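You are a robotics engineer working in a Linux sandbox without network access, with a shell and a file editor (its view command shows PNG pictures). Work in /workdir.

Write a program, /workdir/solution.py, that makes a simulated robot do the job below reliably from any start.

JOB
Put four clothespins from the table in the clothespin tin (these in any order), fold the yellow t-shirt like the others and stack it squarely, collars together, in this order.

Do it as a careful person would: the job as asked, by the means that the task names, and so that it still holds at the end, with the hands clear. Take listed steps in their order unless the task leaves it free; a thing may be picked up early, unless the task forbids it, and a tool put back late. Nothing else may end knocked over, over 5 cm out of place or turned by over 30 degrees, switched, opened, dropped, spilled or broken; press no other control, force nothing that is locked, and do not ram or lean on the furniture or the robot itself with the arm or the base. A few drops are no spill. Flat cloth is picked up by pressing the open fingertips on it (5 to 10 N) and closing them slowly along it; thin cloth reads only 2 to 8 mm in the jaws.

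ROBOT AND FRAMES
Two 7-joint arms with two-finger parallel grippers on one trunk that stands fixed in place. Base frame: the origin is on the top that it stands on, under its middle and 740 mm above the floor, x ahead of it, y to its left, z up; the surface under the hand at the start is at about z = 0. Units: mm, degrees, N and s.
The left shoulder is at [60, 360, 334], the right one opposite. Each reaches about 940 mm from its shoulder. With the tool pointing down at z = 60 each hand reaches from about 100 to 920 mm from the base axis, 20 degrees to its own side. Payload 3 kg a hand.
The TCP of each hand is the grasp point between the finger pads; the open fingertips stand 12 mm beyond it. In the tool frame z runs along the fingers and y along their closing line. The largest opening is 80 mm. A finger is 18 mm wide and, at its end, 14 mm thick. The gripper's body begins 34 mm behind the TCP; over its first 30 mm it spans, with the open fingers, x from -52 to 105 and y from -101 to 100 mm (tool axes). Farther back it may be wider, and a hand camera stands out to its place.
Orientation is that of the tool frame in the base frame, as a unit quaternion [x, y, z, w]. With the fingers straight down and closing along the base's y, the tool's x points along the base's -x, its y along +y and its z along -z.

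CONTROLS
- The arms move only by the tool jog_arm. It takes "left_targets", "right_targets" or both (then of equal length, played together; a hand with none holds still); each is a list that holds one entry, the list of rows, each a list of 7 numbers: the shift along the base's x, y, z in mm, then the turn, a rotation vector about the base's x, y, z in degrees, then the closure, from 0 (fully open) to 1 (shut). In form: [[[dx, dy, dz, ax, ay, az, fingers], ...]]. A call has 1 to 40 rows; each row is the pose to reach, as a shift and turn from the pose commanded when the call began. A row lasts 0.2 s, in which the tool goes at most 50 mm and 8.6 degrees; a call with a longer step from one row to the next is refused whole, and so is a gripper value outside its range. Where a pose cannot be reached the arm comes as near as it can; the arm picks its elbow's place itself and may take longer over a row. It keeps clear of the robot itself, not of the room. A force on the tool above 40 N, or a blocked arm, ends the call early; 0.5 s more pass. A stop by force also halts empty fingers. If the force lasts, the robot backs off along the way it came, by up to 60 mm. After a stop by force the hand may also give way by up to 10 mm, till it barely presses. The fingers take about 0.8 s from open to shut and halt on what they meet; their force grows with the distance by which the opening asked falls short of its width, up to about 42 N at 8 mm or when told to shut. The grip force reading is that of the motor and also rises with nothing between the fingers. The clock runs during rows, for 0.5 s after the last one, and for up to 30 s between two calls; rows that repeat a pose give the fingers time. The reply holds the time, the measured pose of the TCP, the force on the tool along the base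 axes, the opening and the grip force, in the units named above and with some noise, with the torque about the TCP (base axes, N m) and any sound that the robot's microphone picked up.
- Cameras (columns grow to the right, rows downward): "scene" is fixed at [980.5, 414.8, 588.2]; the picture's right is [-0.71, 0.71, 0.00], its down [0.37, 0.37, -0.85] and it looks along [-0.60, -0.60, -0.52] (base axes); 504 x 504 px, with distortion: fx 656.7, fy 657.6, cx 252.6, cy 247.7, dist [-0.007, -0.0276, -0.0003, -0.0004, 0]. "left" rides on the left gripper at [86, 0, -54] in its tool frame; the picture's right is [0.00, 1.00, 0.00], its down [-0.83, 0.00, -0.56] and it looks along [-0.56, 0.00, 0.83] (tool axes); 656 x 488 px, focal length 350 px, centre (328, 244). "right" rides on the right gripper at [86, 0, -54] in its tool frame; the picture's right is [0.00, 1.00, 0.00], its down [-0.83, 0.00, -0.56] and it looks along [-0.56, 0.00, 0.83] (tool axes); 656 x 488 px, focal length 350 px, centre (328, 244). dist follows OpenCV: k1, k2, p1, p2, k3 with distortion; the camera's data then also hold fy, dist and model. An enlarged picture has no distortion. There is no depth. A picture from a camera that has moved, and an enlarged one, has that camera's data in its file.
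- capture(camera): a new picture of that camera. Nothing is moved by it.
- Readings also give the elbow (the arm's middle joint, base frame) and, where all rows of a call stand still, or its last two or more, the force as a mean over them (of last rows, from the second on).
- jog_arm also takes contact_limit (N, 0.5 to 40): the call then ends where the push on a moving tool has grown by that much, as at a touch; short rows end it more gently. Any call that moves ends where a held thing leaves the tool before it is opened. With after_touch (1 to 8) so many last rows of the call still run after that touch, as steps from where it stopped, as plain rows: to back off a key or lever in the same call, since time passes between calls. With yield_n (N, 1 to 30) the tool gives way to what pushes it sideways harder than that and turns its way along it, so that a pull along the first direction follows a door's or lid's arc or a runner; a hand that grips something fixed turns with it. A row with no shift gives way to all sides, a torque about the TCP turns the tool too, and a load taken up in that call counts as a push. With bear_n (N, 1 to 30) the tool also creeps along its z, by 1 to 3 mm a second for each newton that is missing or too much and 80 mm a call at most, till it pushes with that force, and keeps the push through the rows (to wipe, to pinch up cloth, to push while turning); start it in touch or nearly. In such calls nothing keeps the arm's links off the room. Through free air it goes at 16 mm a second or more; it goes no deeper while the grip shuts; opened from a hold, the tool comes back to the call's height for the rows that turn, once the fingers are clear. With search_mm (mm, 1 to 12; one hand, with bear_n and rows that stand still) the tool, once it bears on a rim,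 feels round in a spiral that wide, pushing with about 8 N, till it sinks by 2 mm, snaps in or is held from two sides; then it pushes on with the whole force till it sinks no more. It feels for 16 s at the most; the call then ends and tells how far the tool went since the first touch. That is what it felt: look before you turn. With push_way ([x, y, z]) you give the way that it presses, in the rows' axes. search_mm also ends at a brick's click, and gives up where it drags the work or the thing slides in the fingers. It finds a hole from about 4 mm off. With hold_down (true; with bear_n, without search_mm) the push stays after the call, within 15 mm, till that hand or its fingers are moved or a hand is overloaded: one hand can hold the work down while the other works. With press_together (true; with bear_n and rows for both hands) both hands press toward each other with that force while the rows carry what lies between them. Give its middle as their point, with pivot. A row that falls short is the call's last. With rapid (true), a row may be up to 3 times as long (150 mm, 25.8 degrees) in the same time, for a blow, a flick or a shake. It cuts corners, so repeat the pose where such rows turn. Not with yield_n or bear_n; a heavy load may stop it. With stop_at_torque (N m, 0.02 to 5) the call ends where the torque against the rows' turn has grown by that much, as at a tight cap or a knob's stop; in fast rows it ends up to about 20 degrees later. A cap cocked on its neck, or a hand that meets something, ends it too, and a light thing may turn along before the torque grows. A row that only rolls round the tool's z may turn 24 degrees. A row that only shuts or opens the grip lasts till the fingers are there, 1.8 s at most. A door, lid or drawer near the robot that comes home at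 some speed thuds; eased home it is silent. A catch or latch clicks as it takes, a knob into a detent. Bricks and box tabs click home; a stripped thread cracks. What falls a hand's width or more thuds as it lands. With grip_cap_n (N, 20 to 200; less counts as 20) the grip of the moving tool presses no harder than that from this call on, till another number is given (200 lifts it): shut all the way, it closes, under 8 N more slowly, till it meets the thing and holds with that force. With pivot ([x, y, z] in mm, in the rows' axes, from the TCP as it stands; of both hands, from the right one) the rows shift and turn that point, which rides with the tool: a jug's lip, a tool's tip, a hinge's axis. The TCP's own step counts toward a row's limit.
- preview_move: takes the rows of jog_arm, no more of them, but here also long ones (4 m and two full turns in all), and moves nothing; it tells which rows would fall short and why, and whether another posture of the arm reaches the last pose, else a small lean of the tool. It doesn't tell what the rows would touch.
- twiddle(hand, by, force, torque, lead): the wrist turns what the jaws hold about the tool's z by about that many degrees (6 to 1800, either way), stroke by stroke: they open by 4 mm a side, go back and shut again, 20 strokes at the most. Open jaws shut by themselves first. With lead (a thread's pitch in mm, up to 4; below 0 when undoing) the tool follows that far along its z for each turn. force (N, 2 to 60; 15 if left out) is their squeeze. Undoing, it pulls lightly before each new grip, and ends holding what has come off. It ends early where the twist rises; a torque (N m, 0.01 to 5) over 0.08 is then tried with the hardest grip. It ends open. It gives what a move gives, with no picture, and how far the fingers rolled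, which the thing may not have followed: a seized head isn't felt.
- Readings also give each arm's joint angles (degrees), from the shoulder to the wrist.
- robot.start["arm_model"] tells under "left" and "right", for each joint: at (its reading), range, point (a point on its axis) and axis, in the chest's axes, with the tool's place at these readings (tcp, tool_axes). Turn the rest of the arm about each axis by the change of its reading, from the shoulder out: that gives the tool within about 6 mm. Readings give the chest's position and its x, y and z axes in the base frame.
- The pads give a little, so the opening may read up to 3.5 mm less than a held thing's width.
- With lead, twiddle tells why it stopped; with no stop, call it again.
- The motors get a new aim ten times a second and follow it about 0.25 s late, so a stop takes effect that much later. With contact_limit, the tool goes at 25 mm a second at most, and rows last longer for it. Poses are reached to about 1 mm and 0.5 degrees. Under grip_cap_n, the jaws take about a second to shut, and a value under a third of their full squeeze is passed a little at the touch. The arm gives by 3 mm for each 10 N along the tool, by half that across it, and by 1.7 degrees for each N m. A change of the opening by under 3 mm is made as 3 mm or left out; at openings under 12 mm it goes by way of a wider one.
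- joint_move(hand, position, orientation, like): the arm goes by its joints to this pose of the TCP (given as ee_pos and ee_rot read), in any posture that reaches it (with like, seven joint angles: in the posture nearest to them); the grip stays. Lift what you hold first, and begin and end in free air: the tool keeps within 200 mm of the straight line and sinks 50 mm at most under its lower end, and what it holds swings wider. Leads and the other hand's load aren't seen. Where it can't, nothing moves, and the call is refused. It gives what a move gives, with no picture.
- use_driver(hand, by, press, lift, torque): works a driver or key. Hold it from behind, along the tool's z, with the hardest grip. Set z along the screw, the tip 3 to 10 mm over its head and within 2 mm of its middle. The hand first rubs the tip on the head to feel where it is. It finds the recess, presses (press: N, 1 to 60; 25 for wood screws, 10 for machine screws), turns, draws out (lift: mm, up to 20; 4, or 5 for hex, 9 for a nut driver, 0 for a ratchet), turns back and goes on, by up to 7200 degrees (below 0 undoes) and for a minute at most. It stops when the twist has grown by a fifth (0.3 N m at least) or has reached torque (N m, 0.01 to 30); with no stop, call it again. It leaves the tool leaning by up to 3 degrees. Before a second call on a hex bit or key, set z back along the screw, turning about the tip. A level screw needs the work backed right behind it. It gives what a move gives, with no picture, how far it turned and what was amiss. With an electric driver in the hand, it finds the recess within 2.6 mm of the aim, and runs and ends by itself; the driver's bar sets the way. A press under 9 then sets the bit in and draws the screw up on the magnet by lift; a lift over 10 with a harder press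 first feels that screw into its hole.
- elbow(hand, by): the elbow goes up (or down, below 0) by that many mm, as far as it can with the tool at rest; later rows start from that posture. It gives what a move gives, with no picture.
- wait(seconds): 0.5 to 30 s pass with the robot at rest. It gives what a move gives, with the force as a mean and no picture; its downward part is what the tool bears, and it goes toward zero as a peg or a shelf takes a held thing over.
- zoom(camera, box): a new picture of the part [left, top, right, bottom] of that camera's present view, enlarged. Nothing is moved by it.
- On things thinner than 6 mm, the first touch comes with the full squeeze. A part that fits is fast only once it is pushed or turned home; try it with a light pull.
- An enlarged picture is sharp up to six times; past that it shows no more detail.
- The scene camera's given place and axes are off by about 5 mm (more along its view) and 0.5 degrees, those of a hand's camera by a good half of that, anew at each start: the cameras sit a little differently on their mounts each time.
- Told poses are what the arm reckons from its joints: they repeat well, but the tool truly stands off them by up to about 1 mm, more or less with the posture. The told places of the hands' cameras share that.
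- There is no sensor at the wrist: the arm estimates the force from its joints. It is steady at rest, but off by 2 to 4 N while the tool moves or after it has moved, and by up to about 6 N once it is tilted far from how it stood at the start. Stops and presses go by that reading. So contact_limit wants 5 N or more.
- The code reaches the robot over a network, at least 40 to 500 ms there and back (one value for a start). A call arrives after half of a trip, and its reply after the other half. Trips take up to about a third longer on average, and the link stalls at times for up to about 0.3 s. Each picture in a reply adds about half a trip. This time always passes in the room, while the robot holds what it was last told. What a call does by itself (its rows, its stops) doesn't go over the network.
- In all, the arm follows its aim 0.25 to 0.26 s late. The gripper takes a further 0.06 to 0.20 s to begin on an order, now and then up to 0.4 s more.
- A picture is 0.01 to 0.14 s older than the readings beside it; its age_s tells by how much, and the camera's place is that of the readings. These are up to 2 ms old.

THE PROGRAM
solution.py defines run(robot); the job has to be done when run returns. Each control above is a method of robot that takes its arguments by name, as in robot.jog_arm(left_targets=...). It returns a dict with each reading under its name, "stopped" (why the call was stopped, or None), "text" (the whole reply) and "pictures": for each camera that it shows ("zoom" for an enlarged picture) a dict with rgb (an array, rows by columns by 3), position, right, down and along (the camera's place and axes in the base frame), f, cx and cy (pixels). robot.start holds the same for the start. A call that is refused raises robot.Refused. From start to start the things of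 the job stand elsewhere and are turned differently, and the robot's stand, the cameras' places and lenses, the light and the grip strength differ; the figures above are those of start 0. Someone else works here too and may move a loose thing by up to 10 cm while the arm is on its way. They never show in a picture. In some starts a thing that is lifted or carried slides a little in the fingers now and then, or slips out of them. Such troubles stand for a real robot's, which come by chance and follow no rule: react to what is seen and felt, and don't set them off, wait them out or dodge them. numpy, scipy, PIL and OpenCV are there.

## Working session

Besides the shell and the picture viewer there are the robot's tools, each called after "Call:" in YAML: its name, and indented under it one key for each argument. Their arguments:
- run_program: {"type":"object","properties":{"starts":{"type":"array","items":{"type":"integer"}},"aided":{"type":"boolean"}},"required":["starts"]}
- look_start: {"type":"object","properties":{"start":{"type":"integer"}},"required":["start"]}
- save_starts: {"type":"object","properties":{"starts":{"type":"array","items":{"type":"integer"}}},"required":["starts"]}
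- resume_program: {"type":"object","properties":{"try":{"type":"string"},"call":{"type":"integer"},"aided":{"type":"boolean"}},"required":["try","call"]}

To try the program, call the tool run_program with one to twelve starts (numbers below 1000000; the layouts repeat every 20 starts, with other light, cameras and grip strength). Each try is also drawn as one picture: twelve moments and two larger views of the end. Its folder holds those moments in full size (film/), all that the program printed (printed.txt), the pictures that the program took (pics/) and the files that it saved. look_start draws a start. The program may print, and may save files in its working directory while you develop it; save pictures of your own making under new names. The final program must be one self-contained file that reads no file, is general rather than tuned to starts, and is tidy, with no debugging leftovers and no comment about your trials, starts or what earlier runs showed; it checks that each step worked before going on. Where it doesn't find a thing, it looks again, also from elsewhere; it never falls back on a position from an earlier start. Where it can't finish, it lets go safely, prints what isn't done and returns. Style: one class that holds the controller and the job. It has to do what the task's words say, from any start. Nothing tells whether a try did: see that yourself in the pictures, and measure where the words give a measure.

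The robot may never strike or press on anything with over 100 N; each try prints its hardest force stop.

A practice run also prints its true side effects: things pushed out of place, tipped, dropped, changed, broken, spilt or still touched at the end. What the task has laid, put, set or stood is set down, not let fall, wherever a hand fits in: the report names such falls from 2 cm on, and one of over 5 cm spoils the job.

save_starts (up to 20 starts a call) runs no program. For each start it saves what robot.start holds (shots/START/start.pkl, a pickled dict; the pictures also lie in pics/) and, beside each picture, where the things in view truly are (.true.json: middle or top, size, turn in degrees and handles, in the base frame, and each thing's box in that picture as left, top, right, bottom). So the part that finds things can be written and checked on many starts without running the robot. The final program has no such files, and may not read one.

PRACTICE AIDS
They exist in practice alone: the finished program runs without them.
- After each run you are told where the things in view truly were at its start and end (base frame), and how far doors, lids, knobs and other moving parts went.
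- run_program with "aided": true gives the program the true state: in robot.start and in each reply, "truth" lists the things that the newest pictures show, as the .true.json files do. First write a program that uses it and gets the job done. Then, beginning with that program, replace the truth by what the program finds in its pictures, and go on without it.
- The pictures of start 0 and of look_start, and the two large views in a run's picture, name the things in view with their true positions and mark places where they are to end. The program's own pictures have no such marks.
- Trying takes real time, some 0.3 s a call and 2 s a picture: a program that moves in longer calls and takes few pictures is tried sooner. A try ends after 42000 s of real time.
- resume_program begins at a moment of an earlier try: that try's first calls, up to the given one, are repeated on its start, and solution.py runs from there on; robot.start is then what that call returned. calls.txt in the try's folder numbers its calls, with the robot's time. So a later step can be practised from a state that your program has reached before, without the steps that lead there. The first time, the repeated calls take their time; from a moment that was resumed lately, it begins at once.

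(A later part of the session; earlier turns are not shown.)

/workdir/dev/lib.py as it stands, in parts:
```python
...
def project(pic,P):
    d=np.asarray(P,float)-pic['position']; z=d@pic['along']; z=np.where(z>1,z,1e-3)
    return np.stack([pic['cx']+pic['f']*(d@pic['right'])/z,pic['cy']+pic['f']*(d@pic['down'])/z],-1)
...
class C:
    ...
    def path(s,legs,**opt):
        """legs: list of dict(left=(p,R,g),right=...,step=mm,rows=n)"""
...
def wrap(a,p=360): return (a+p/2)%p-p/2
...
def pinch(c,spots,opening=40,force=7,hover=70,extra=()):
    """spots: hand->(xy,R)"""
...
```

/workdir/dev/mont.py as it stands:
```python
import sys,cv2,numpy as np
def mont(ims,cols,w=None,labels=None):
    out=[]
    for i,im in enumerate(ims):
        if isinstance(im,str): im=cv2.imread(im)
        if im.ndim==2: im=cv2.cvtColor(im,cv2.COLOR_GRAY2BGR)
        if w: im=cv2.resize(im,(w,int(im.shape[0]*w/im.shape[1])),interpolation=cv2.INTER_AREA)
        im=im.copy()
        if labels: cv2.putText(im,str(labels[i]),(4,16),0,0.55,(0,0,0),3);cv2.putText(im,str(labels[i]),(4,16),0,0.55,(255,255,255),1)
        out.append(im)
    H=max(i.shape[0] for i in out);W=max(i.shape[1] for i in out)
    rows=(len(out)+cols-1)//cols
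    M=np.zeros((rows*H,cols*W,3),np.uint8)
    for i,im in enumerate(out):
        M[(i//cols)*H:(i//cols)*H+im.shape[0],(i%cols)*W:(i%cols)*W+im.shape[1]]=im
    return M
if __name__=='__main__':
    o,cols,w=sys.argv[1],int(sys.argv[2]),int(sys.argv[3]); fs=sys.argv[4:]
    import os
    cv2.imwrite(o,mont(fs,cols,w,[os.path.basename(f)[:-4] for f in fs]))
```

View /tmp/a.png

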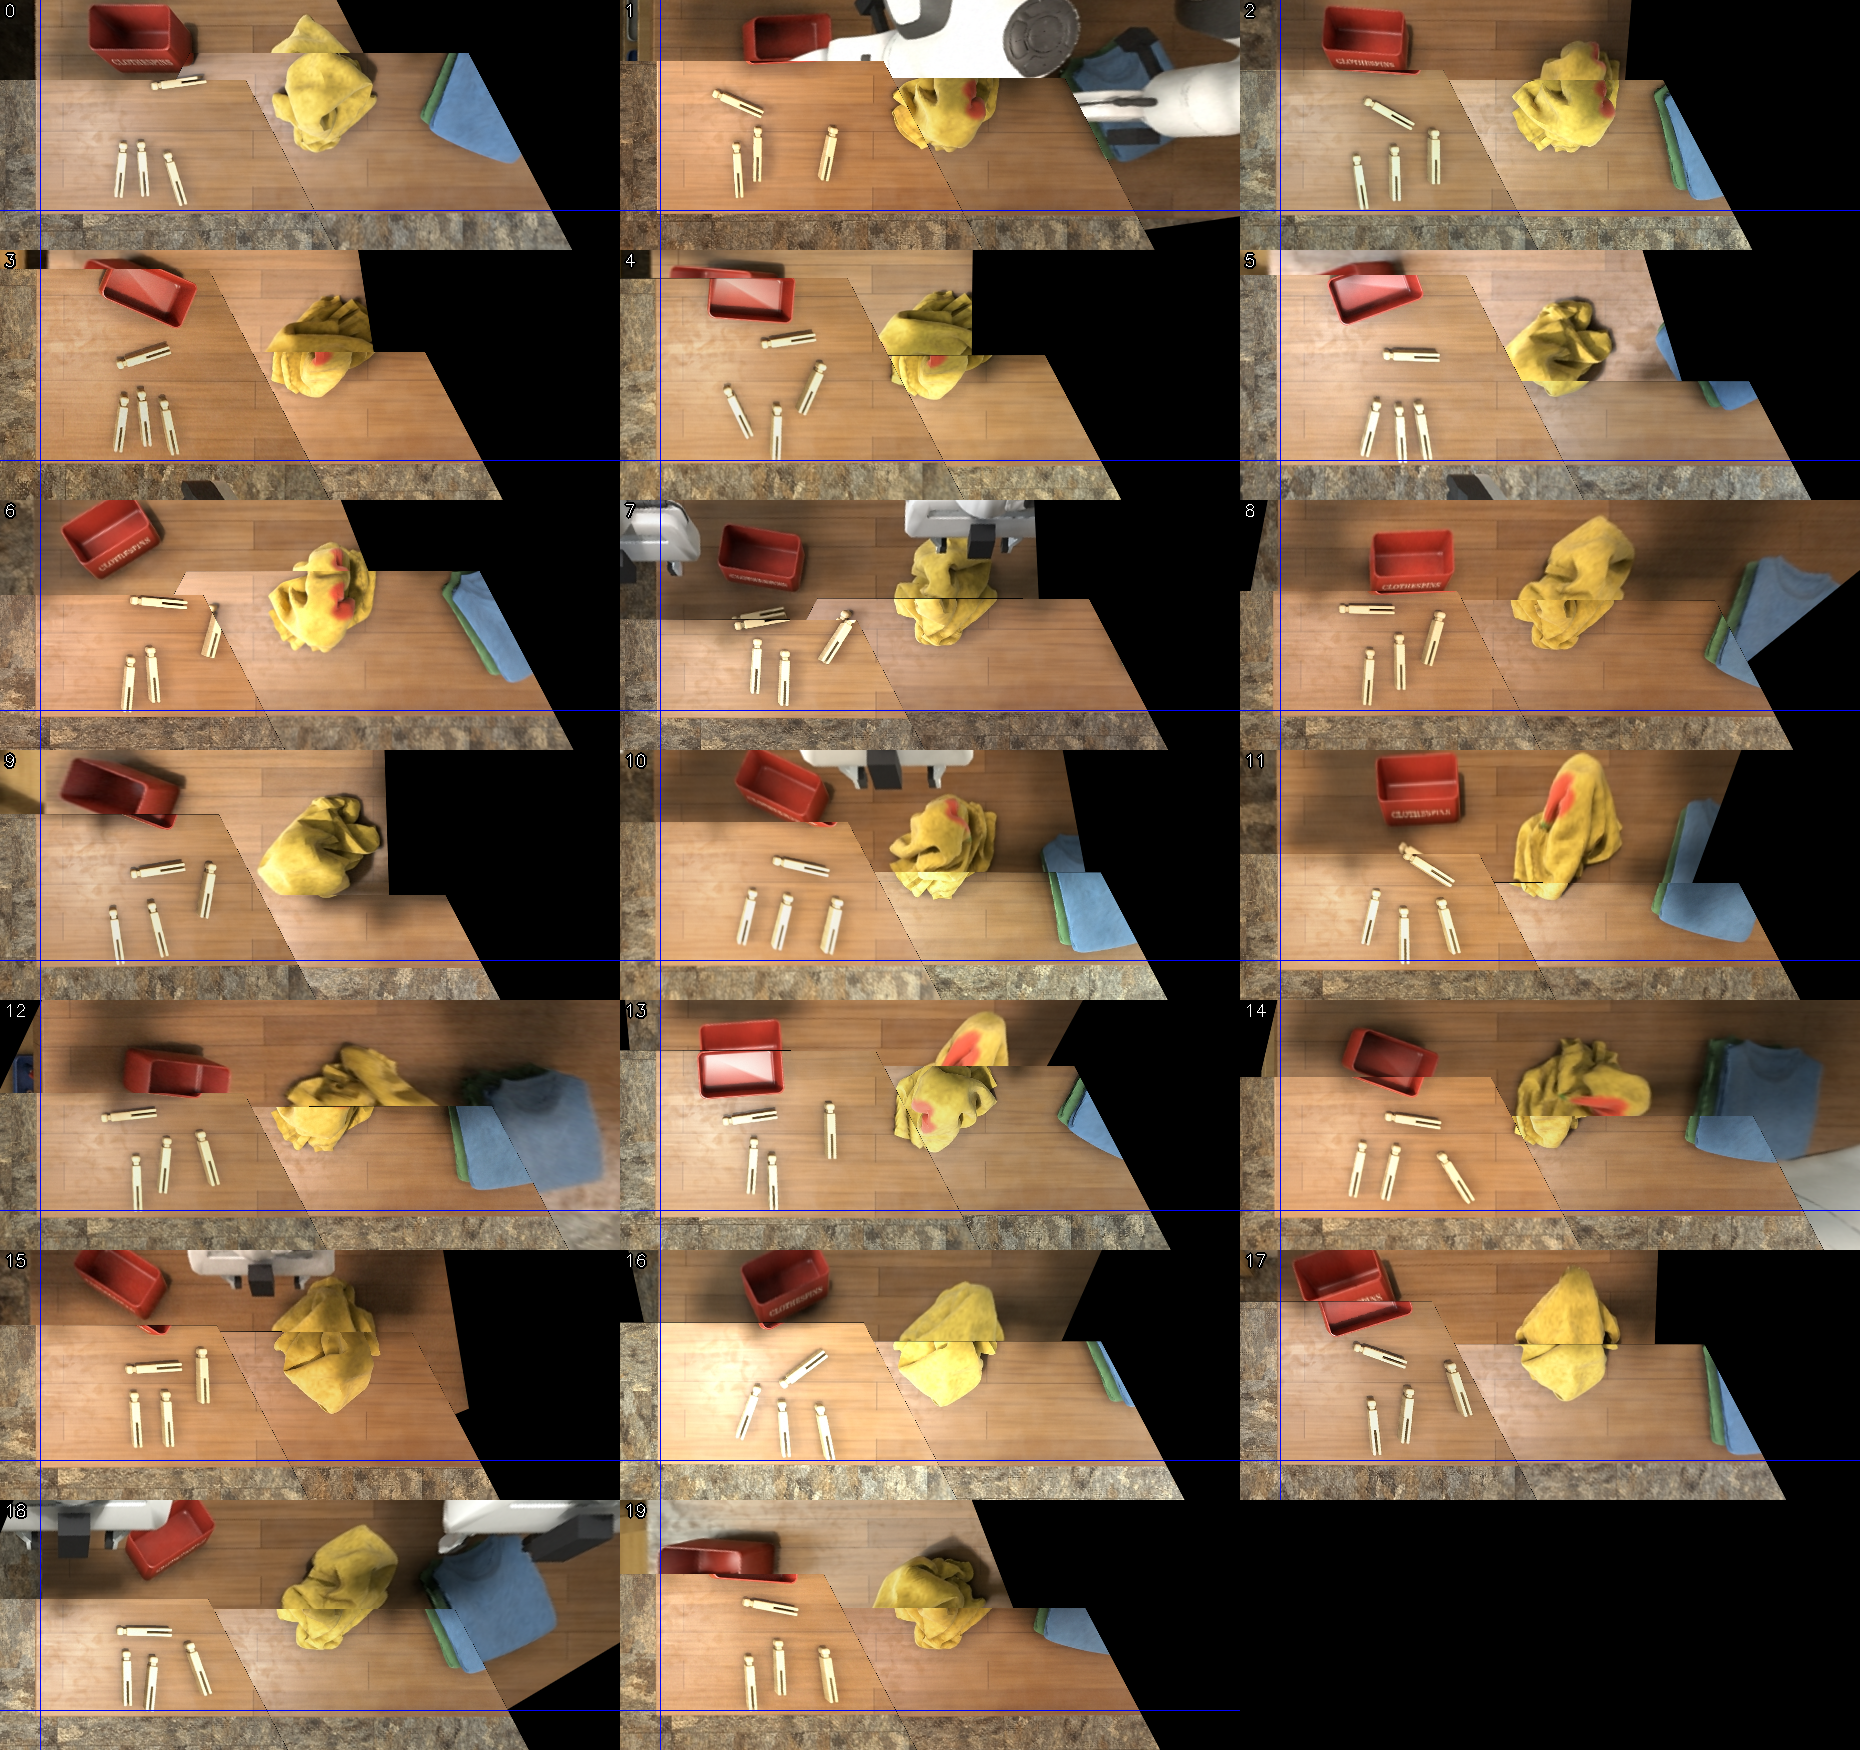

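```bash
cd /workdir
cat > /tmp/t7.py <<'E'
import sys,pickle,json;sys.path.insert(0,'/workdir/dev')
from lib import *
from mont import mont
def top(p,z,x0,x1,y0,y1,cell):
    X,Y=np.meshgrid(np.arange(x0,x1,cell),np.arange(y0,y1,cell),indexing='ij')
    uv=project(p,np.stack([X,Y,0*X+z],-1)).astype(np.float32)
    seen=(uv[...,0]>1)&(uv[...,0]<654)&(uv[...,1]>1)&(uv[...,1]<330)
    return cv2.remap(p['rgb'],uv[...,0],uv[...,1],cv2.INTER_LINEAR,borderMode=cv2.BORDER_REPLICATE),seen,np.stack([X,Y],-1)
def pins(p):
    cell=2.
    im,seen,XY=top(p,14,300,740,-400,60,cell)
    f=np.log(im[...,1].astype(np.float32)+im[...,2]+20)
    f=cv2.morphologyEx(f,cv2.MORPH_CLOSE,np.ones((4,4),np.uint8),anchor=(1,1)) if 0 else f
    g=np.arange(-30,31)*cell; U,V=np.meshgrid(g,g,indexing='ij'); S=[]; A=np.arange(-90,90,3.)
    for a in np.radians(A):
        u=U*np.cos(a)+V*np.sin(a); v=-U*np.sin(a)+V*np.cos(a)
        def band(u0,u1,v0,v1):
            k=np.clip(np.minimum(u-u0,u1-u)/cell+.5,0,1)*np.clip(np.minimum(v-v0,v1-v)/cell+.5,0,1); return (k/k.sum()).astype(np.float32)
        F=lambda k: cv2.filter2D(f,-1,k,borderType=cv2.BORDER_REPLICATE)
        l=F(band(-52,52,3,7.5)-band(-52,52,9,15)); r=F(band(-52,52,-7.5,-3)-band(-52,52,-15,-9))
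        S.append(np.minimum(l,r)+0.25*(l+r))
    S=np.array(S); best=S.max(0)*seen; out=[]
    for k in range(6):
        i=np.unravel_index(best.argmax(),best.shape); a=A[S[:,i[0],i[1]].argmax()]; out.append((XY[i],a,best[i]))
        d=XY-XY[i]; c,s=np.cos(np.radians(a)),np.sin(np.radians(a)); best[(abs(d@[c,s])<85)&(abs(d@[-s,c])<17)]=0
    return out
for k in range(20):
    s=pickle.load(open(f'shots/{k}/start.pkl','rb')); t=time.process_time(); o=pins(s['pictures']['right']); t=time.process_time()-t
    T=[x for x in json.load(open(f'shots/{k}/pics/000_right.true.json'))['things'] if x['name']=='clothespin']
    r=''
    for p,a,sc in o:
        q=min(T,key=lambda x:np.linalg.norm(x['centre'][:2]-p)); d=p-q['centre'][:2]; y=np.radians(q['yaw'])
        r+=f" {sc:.2f}({d@[np.cos(y),np.sin(y)]:3.0f},{d@[-np.sin(y),np.cos(y)]:3.0f},{wrap(a-q['yaw'],180):3.0f})" if np.linalg.norm(d)<20 else f' {sc:.2f}[{p[0]:.0f},{p[1]:.0f}]  '
    print(k,f'{t:.1f}s',r)
E
python3 /tmp/t7.py
```

```text
0 0.4s  0.78( -6, -2,  1) 0.72( -4, -3,  2) 0.67(-12,  4,  1) 0.62( -4, -2,  0) 0.20[738,-302]   0.18[720,-242]  
1 0.3s  0.89( -4, -2,  1) 0.76( -2,  1,  0) 0.74( -5, -2, -1) 0.69( -2, -5,  2) 0.45[490,58]   0.41[520,58]  
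2 0.3s  0.93( -1, -2, -1) 0.78( -1, -3, -1) 0.78( -0, -2,  0) 0.77(  0, -5,  0) 0.32[452,-180]   0.20[726,-170]  
3 0.3s  0.86(  4,  3,  0) 0.82(  2, -0,  0) 0.80( -7, -1,  0) 0.75(  1, -2, -2) 0.40[468,-168]   0.34[438,-184]  
4 0.3s  0.80( -2, -6,  0) 0.80( -6,  3,  0) 0.73( -5, -3, -1) 0.63( -4,  1, -2) 0.57[450,-150]   0.38[442,-244]  
5 0.3s  0.87(  4,  3, -1) 0.80( -1,  3,  0) 0.79( -2,  2,  0) 0.70(  1,  1, -1) 0.42[356,-278]   0.30[414,-294]  
6 0.3s  1.07( -0,  1, -1) 0.75( -2, -1,  1) 0.72(  1,  0, -1) 0.42( 13,  1,  0) 0.23[728,-176]   0.21[542,-72]  
7 0.3s  0.72(  3,  1, -1) 0.68(  4,  0,  0) 0.66(  4,  1,  3) 0.51[542,-156]   0.49(  0, -3,  2) 0.32[558,-22]  
8 0.3s  0.83( -3, -5, -1) 0.81( -4,  2,  1) 0.81(  1, -6,  1) 0.74[494,-228]   0.71( -2, -4, -2) 0.35[492,-142]  
9 0.3s  0.90(  3, -6,  1) 0.88( -2, -2,  0) 0.68( -2, -3,  1) 0.62(  6, -2,  1) 0.48[430,-172]   0.23[430,-232]  
10 0.3s  0.90(  1,  2,  1) 0.57(  1, -2, -2) 0.52(  0, -2,  2) 0.40( -2, -1,  3) 0.21[446,-96]   0.18[544,-40]  
11 0.3s  0.99(  6, -2,  0) 0.69(  6,  3,  0) 0.69(  7,  5,  0) 0.56(  9,  5,  1) 0.29[534,-146]   0.21[582,-38]  
12 0.3s  0.82(  3,  2,  0) 0.80( -0,  3,  0) 0.69(  7, -1,  0) 0.66(  2,  1,  1) 0.41[502,-190]   0.24[500,-104]  
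13 0.3s  0.79(  1, -1,  2) 0.68(  3, -0,  1) 0.63(  1, -1,  1) 0.56(  3, -1,  1) 0.46[502,-208]   0.45[496,-260]  
14 0.4s  0.99( -2, -0,  0) 0.94( -1, -2,  1) 0.72(  1, -2,  1) 0.67(  1, -2,  0) 0.30[554,58]   0.29[482,-190]  
15 0.3s  0.95( -1, -1,  0) 0.77(  1, -0,  0) 0.71(  0,  0,  1) 0.67(  0,  0,  0) 0.34[452,-202]   0.32[738,-358]  
16 0.3s  0.64(  5,  1, -2) 0.54( -3,  1,  1) 0.45( -2,  2, -2) 0.34( -4,  1, -1) 0.20[736,-152]   0.17[592,-400]  
17 0.4s  0.84(  3,  0,  1) 0.82( -2, -0,  0) 0.75( -2,  0,  0) 0.74( -2, -0,  0) 0.38[462,-242]   0.35[476,-228]  
18 0.3s  0.80(  1, -3,  2) 0.78( -2,  1, -2) 0.76(  0, -3,  2) 0.66(  1, -1, -1) 0.17[538,-204]   0.17[582,-212]  
19 0.3s  0.93( -5,  2, -1) 0.71( -2, -1, -1) 0.69( -3, -2,  0) 0.63( -3, -2,  0) 0.33[468,-206]   0.23[730,-64]  
```

```bash
cd /workdir; cat > /tmp/t8.py <<'E'
exec(open('/tmp/t7.py').read().split('def pins')[0])
def axis(p):
    g=cv2.Sobel(np.log(cv2.GaussianBlur(p['rgb'],(0,0),1.2).mean(2).astype(np.float32)+10),-1,1,0)[345:430]
    g=np.clip(g,-0.5,0.5); m=-g[:,::-1]
    s=[(g*np.roll(m,k,1)).sum() for k in range(-50,51)]; k=int(np.argmax(s))-50
    return 327.5+k/2, np.max(s)/np.sort(np.abs(s))[-15]
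def pins(p):
    cell=2.
    im,seen,XY=top(p,14,300,740,-400,60,cell)
    bg=cv2.medianBlur(im,41).astype(np.float32); a=np.log(im.astype(np.float32)+10)-np.log(bg+10)
    f=np.clip(np.minimum(a[...,1]+a[...,2],3*(a[...,1]+a[...,2]-2*a[...,0])),0,0.5)*2
    g=np.arange(-30,31)*cell; U,V=np.meshgrid(g,g,indexing='ij'); S=[]; A=np.arange(-90,90,3.)
    for a in np.radians(A):
        u=U*np.cos(a)+V*np.sin(a); v=-U*np.sin(a)+V*np.cos(a)
        def band(u0,u1,v0,v1):
            k=np.clip(np.minimum(u-u0,u1-u)/cell+.5,0,1)*np.clip(np.minimum(v-v0,v1-v)/cell+.5,0,1); return (k/k.sum()).astype(np.float32)
        F=lambda k: cv2.filter2D(f,-1,k,borderType=cv2.BORDER_REPLICATE)
        l=F(band(-52,52,3,7.5)-band(-52,52,10,18)); r=F(band(-52,52,-7.5,-3)-band(-52,52,-18,-10))
        S.append(np.minimum(l,r)*.5+0.25*(l+r))
    S=np.array(S); best=S.max(0)*seen; out=[]
    for k in range(6):
        i=np.unravel_index(best.argmax(),best.shape); a=A[S[:,i[0],i[1]].argmax()]; out.append((XY[i],a,best[i]))
        d=XY-XY[i]; c,s=np.cos(np.radians(a)),np.sin(np.radians(a)); best[(abs(d@[c,s])<85)&(abs(d@[-s,c])<17)]=0
    ims.append((f*255).astype(np.uint8))
    return out
ims=[]
for k in range(20):
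    s=pickle.load(open(f'shots/{k}/start.pkl','rb')); o=pins(s['pictures']['right'])
    T=[x for x in json.load(open(f'shots/{k}/pics/000_right.true.json'))['things'] if x['name']=='clothespin']
    r='';dy=[]
    for p,a,sc in o:
        q=min(T,key=lambda x:np.linalg.norm(x['centre'][:2]-p)); d=p-q['centre'][:2]; y=np.radians(q['yaw'])
        r+=f" {sc:.2f}({d@[np.cos(y),np.sin(y)]:3.0f},{d@[-np.sin(y),np.cos(y)]:3.0f},{wrap(a-q['yaw'],180):3.0f})" if np.linalg.norm(d)<20 else f' {sc:.2f}[{p[0]:.0f},{p[1]:.0f}]  '
        if np.linalg.norm(d)<20 and abs(q['yaw'])<45: dy.append(d@[-np.sin(y),np.cos(y)])
    c,q=axis(s['pictures']['right'])
    print(k,r,f'| dy {np.mean(dy):.1f} fingers {(c-328)*105/350:.1f} q{q:.1f}')
cv2.imwrite('/tmp/a.png',mont(ims,7,230))
E
python3 /tmp/t8.py
```

```text
0  0.93( -6, -2,  1) 0.90( -4, -3,  2) 0.86( -4, -2,  0) 0.48( -6,  3,  1) 0.23[738,-70]   0.23[712,-134]   | dy -2.5 fingers 1.1 q1.2
1  0.89( -4, -2,  1) 0.88( -3, -2, -1) 0.80( -2,  1,  0) 0.74( -4, -6,  2) 0.29[490,58]   0.28[532,58]   | dy -3.2 fingers 0.6 q1.2
2  0.91( -0, -2,  0) 0.88( -1, -2, -1) 0.87( -1, -3, -1) 0.86(  0, -5,  0) 0.23[728,26]   0.20[582,-194]   | dy -3.3 fingers 1.2 q2.2
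3  0.89( -6, -1,  0) 0.87( -5, -1,  0) 0.87(  4,  3,  0) 0.86( -3, -2,  1) 0.36[710,-192]   0.28[374,-188]   | dy -1.5 fingers 0.0 q3.7
4  0.93( -2, -6,  0) 0.91( -5, -3, -1) 0.88( -2, -0,  1) 0.84( -6,  3,  0) 0.37[384,-216]   0.27[738,-18]   | dy -3.1 fingers -0.8 q2.8
5  0.91( -2,  2,  0) 0.89(  1,  3,  0) 0.88(  1,  1, -1) 0.85(  4,  3,  2) 0.49[366,-208]   0.21[488,-210]   | dy 2.0 fingers 2.5 q2.9
6  0.89( -2,  1, -1) 0.82(  1,  0, -1) 0.81( -0, -1,  1) 0.36(  8, -2,  6) 0.24[524,-88]   0.22[596,-86]   | dy -1.0 fingers 0.8 q2.0
7  0.91(  4,  0,  0) 0.87(  3, -1,  2) 0.70(  6, -1,  3) 0.46[540,-156]   0.40(-11,  1, 83) 0.34[548,-230]   | dy -0.6 fingers 2.4 q1.8
8  0.87(  0, -6,  1) 0.86( -1, -5,  2) 0.82( -4,  2,  1) 0.80( -1, -7,  1) 0.30[738,44]   0.26[736,-230]   | dy -5.9 fingers -2.4 q2.0
9  0.93(  3, -6,  1) 0.90(  0, -3,  1) 0.87( -2, -2,  0) 0.85(  8, -2,  1) 0.45[430,-172]   0.32[430,-244]   | dy -3.6 fingers 0.0 q2.9
10  0.93(  1,  2,  1) 0.89( -1, -2,  1) 0.75( -1, -2,  2) 0.57( -1, -3,  3) 0.27[738,10]   0.26[730,-74]   | dy -2.6 fingers 0.3 q2.5
11  0.92(  6, -2,  0) 0.90(  7,  5,  1) 0.85(  7,  5,  0) 0.81(  8,  2,  0) 0.24[576,-34]   0.24[568,-102]   | dy 3.9 fingers 4.5 q1.3
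12  0.90(  2,  1,  1) 0.90( -0,  3,  0) 0.86(  5,  2,  0) 0.75( -1, -2,  0) 0.24[566,-166]   0.22[710,-160]   | dy 1.9 fingers 2.1 q1.4
13  0.92(  3, -1,  2) 0.91(  3, -0,  1) 0.90(  3, -1,  1) 0.81(  1, -1,  1) 0.44[402,-278]   0.35[406,-194]   | dy -0.6 fingers 0.5 q1.9
14  0.95( -1, -2,  1) 0.91(  1, -2,  0) 0.91( -6, -1,  0) 0.90(  6, -3,  1) 0.38[738,6]   0.37[556,58]   | dy -2.1 fingers -0.3 q1.6
15  0.90( -1, -1,  0) 0.86(  0,  0,  0) 0.83(  1, -0,  0) 0.71( -0, -2,  1) 0.29[738,-358]   0.24[576,-172]   | dy -0.7 fingers -0.8 q2.8
16  0.91( -2,  2,  1) 0.90( -3,  1,  1) 0.90(  2,  1, -2) 0.79( -4,  1, -1) 0.32[738,-54]   0.31[738,-122]   | dy 1.2 fingers 1.8 q2.0
17  0.91( -2, -0,  0) 0.90( -2,  0,  0) 0.85(  3,  0,  1) 0.78( -0, -1,  0) 0.42[738,40]   0.37[738,-22]   | dy -0.3 fingers 1.4 q3.0
18  0.91(  1, -3,  2) 0.87(  4, -3, -1) 0.84(  1, -1, -1) 0.84( -2,  1,  1) 0.23[584,-130]   0.20[716,-68]   | dy -2.4 fingers 0.5 q2.2
19  0.87( -2, -1, -1) 0.86(  1,  1,  2) 0.80( -1, -2,  0) 0.70( -8, -5,  3) 0.34[738,-126]   0.28[724,-60]   | dy -2.5 fingers 2.4 q2.3
```

View /tmp/a.png

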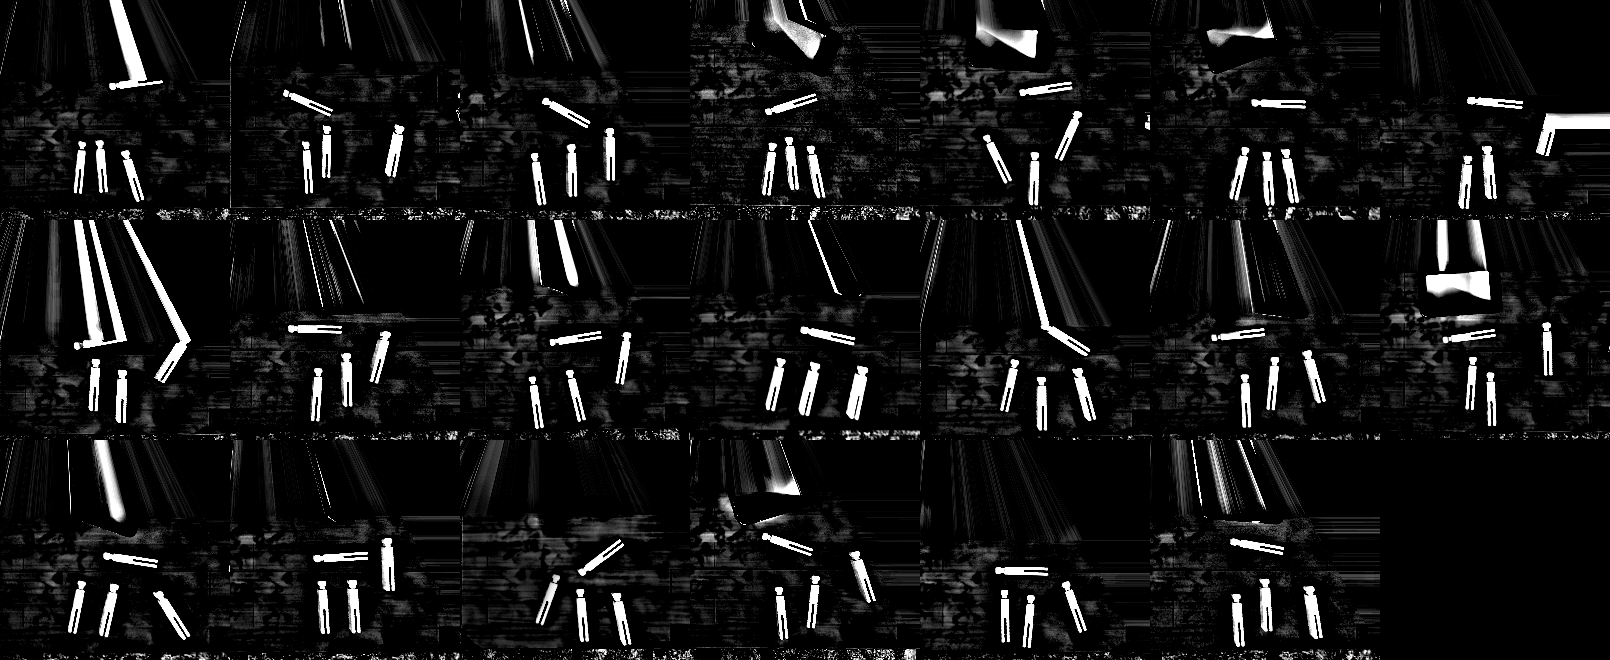

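```bash
cd /workdir; ls runs/*/pics | grep -c png; cat > /tmp/t9.py <<'E'
import sys,pickle,json;sys.path.insert(0,'/workdir/dev')
from lib import *
from mont import mont
ims=[]
for k in (0,1,5,6,10,13,15,16,18,19):
    s=pickle.load(open(f'shots/{k}/start.pkl','rb'))
    for c in ('left','right'):
        rgb=s['pictures'][c]['rgb'][:330]; a=np.log(cv2.GaussianBlur(rgb,(0,0),0.8).astype(np.float32)+6)
        rg=a[...,0]-a[...,1]; gb=a[...,1]-a[...,2]
        H=np.histogram2d(gb.ravel(),rg.ravel(),bins=(250,250),range=((-0.8,1.7),(-0.8,1.7)))[0]
        im=cv2.applyColorMap(np.clip(np.log1p(H)*45,0,255).astype(np.uint8)[::-1],cv2.COLORMAP_INFERNO)
        f=lambda r,g:(int((r+.8)*100),int(250-(g+.8)*100))
        cv2.line(im,f(-0.4,0.02),f(1,1.42),(0,255,0),1); cv2.line(im,f(0,-1),f(0,2),(90,90,90),1); cv2.line(im,f(0.75,-1),f(0.75,2),(255,200,0),1);cv2.line(im,f(-1,0),f(2,0),(90,90,90),1)
        ims+=[im,cv2.resize(rgb[...,::-1],(250,126))]
cv2.imwrite('/tmp/a.png',mont(ims,8))
E
python3 /tmp/t9.py
```

```text
80
```

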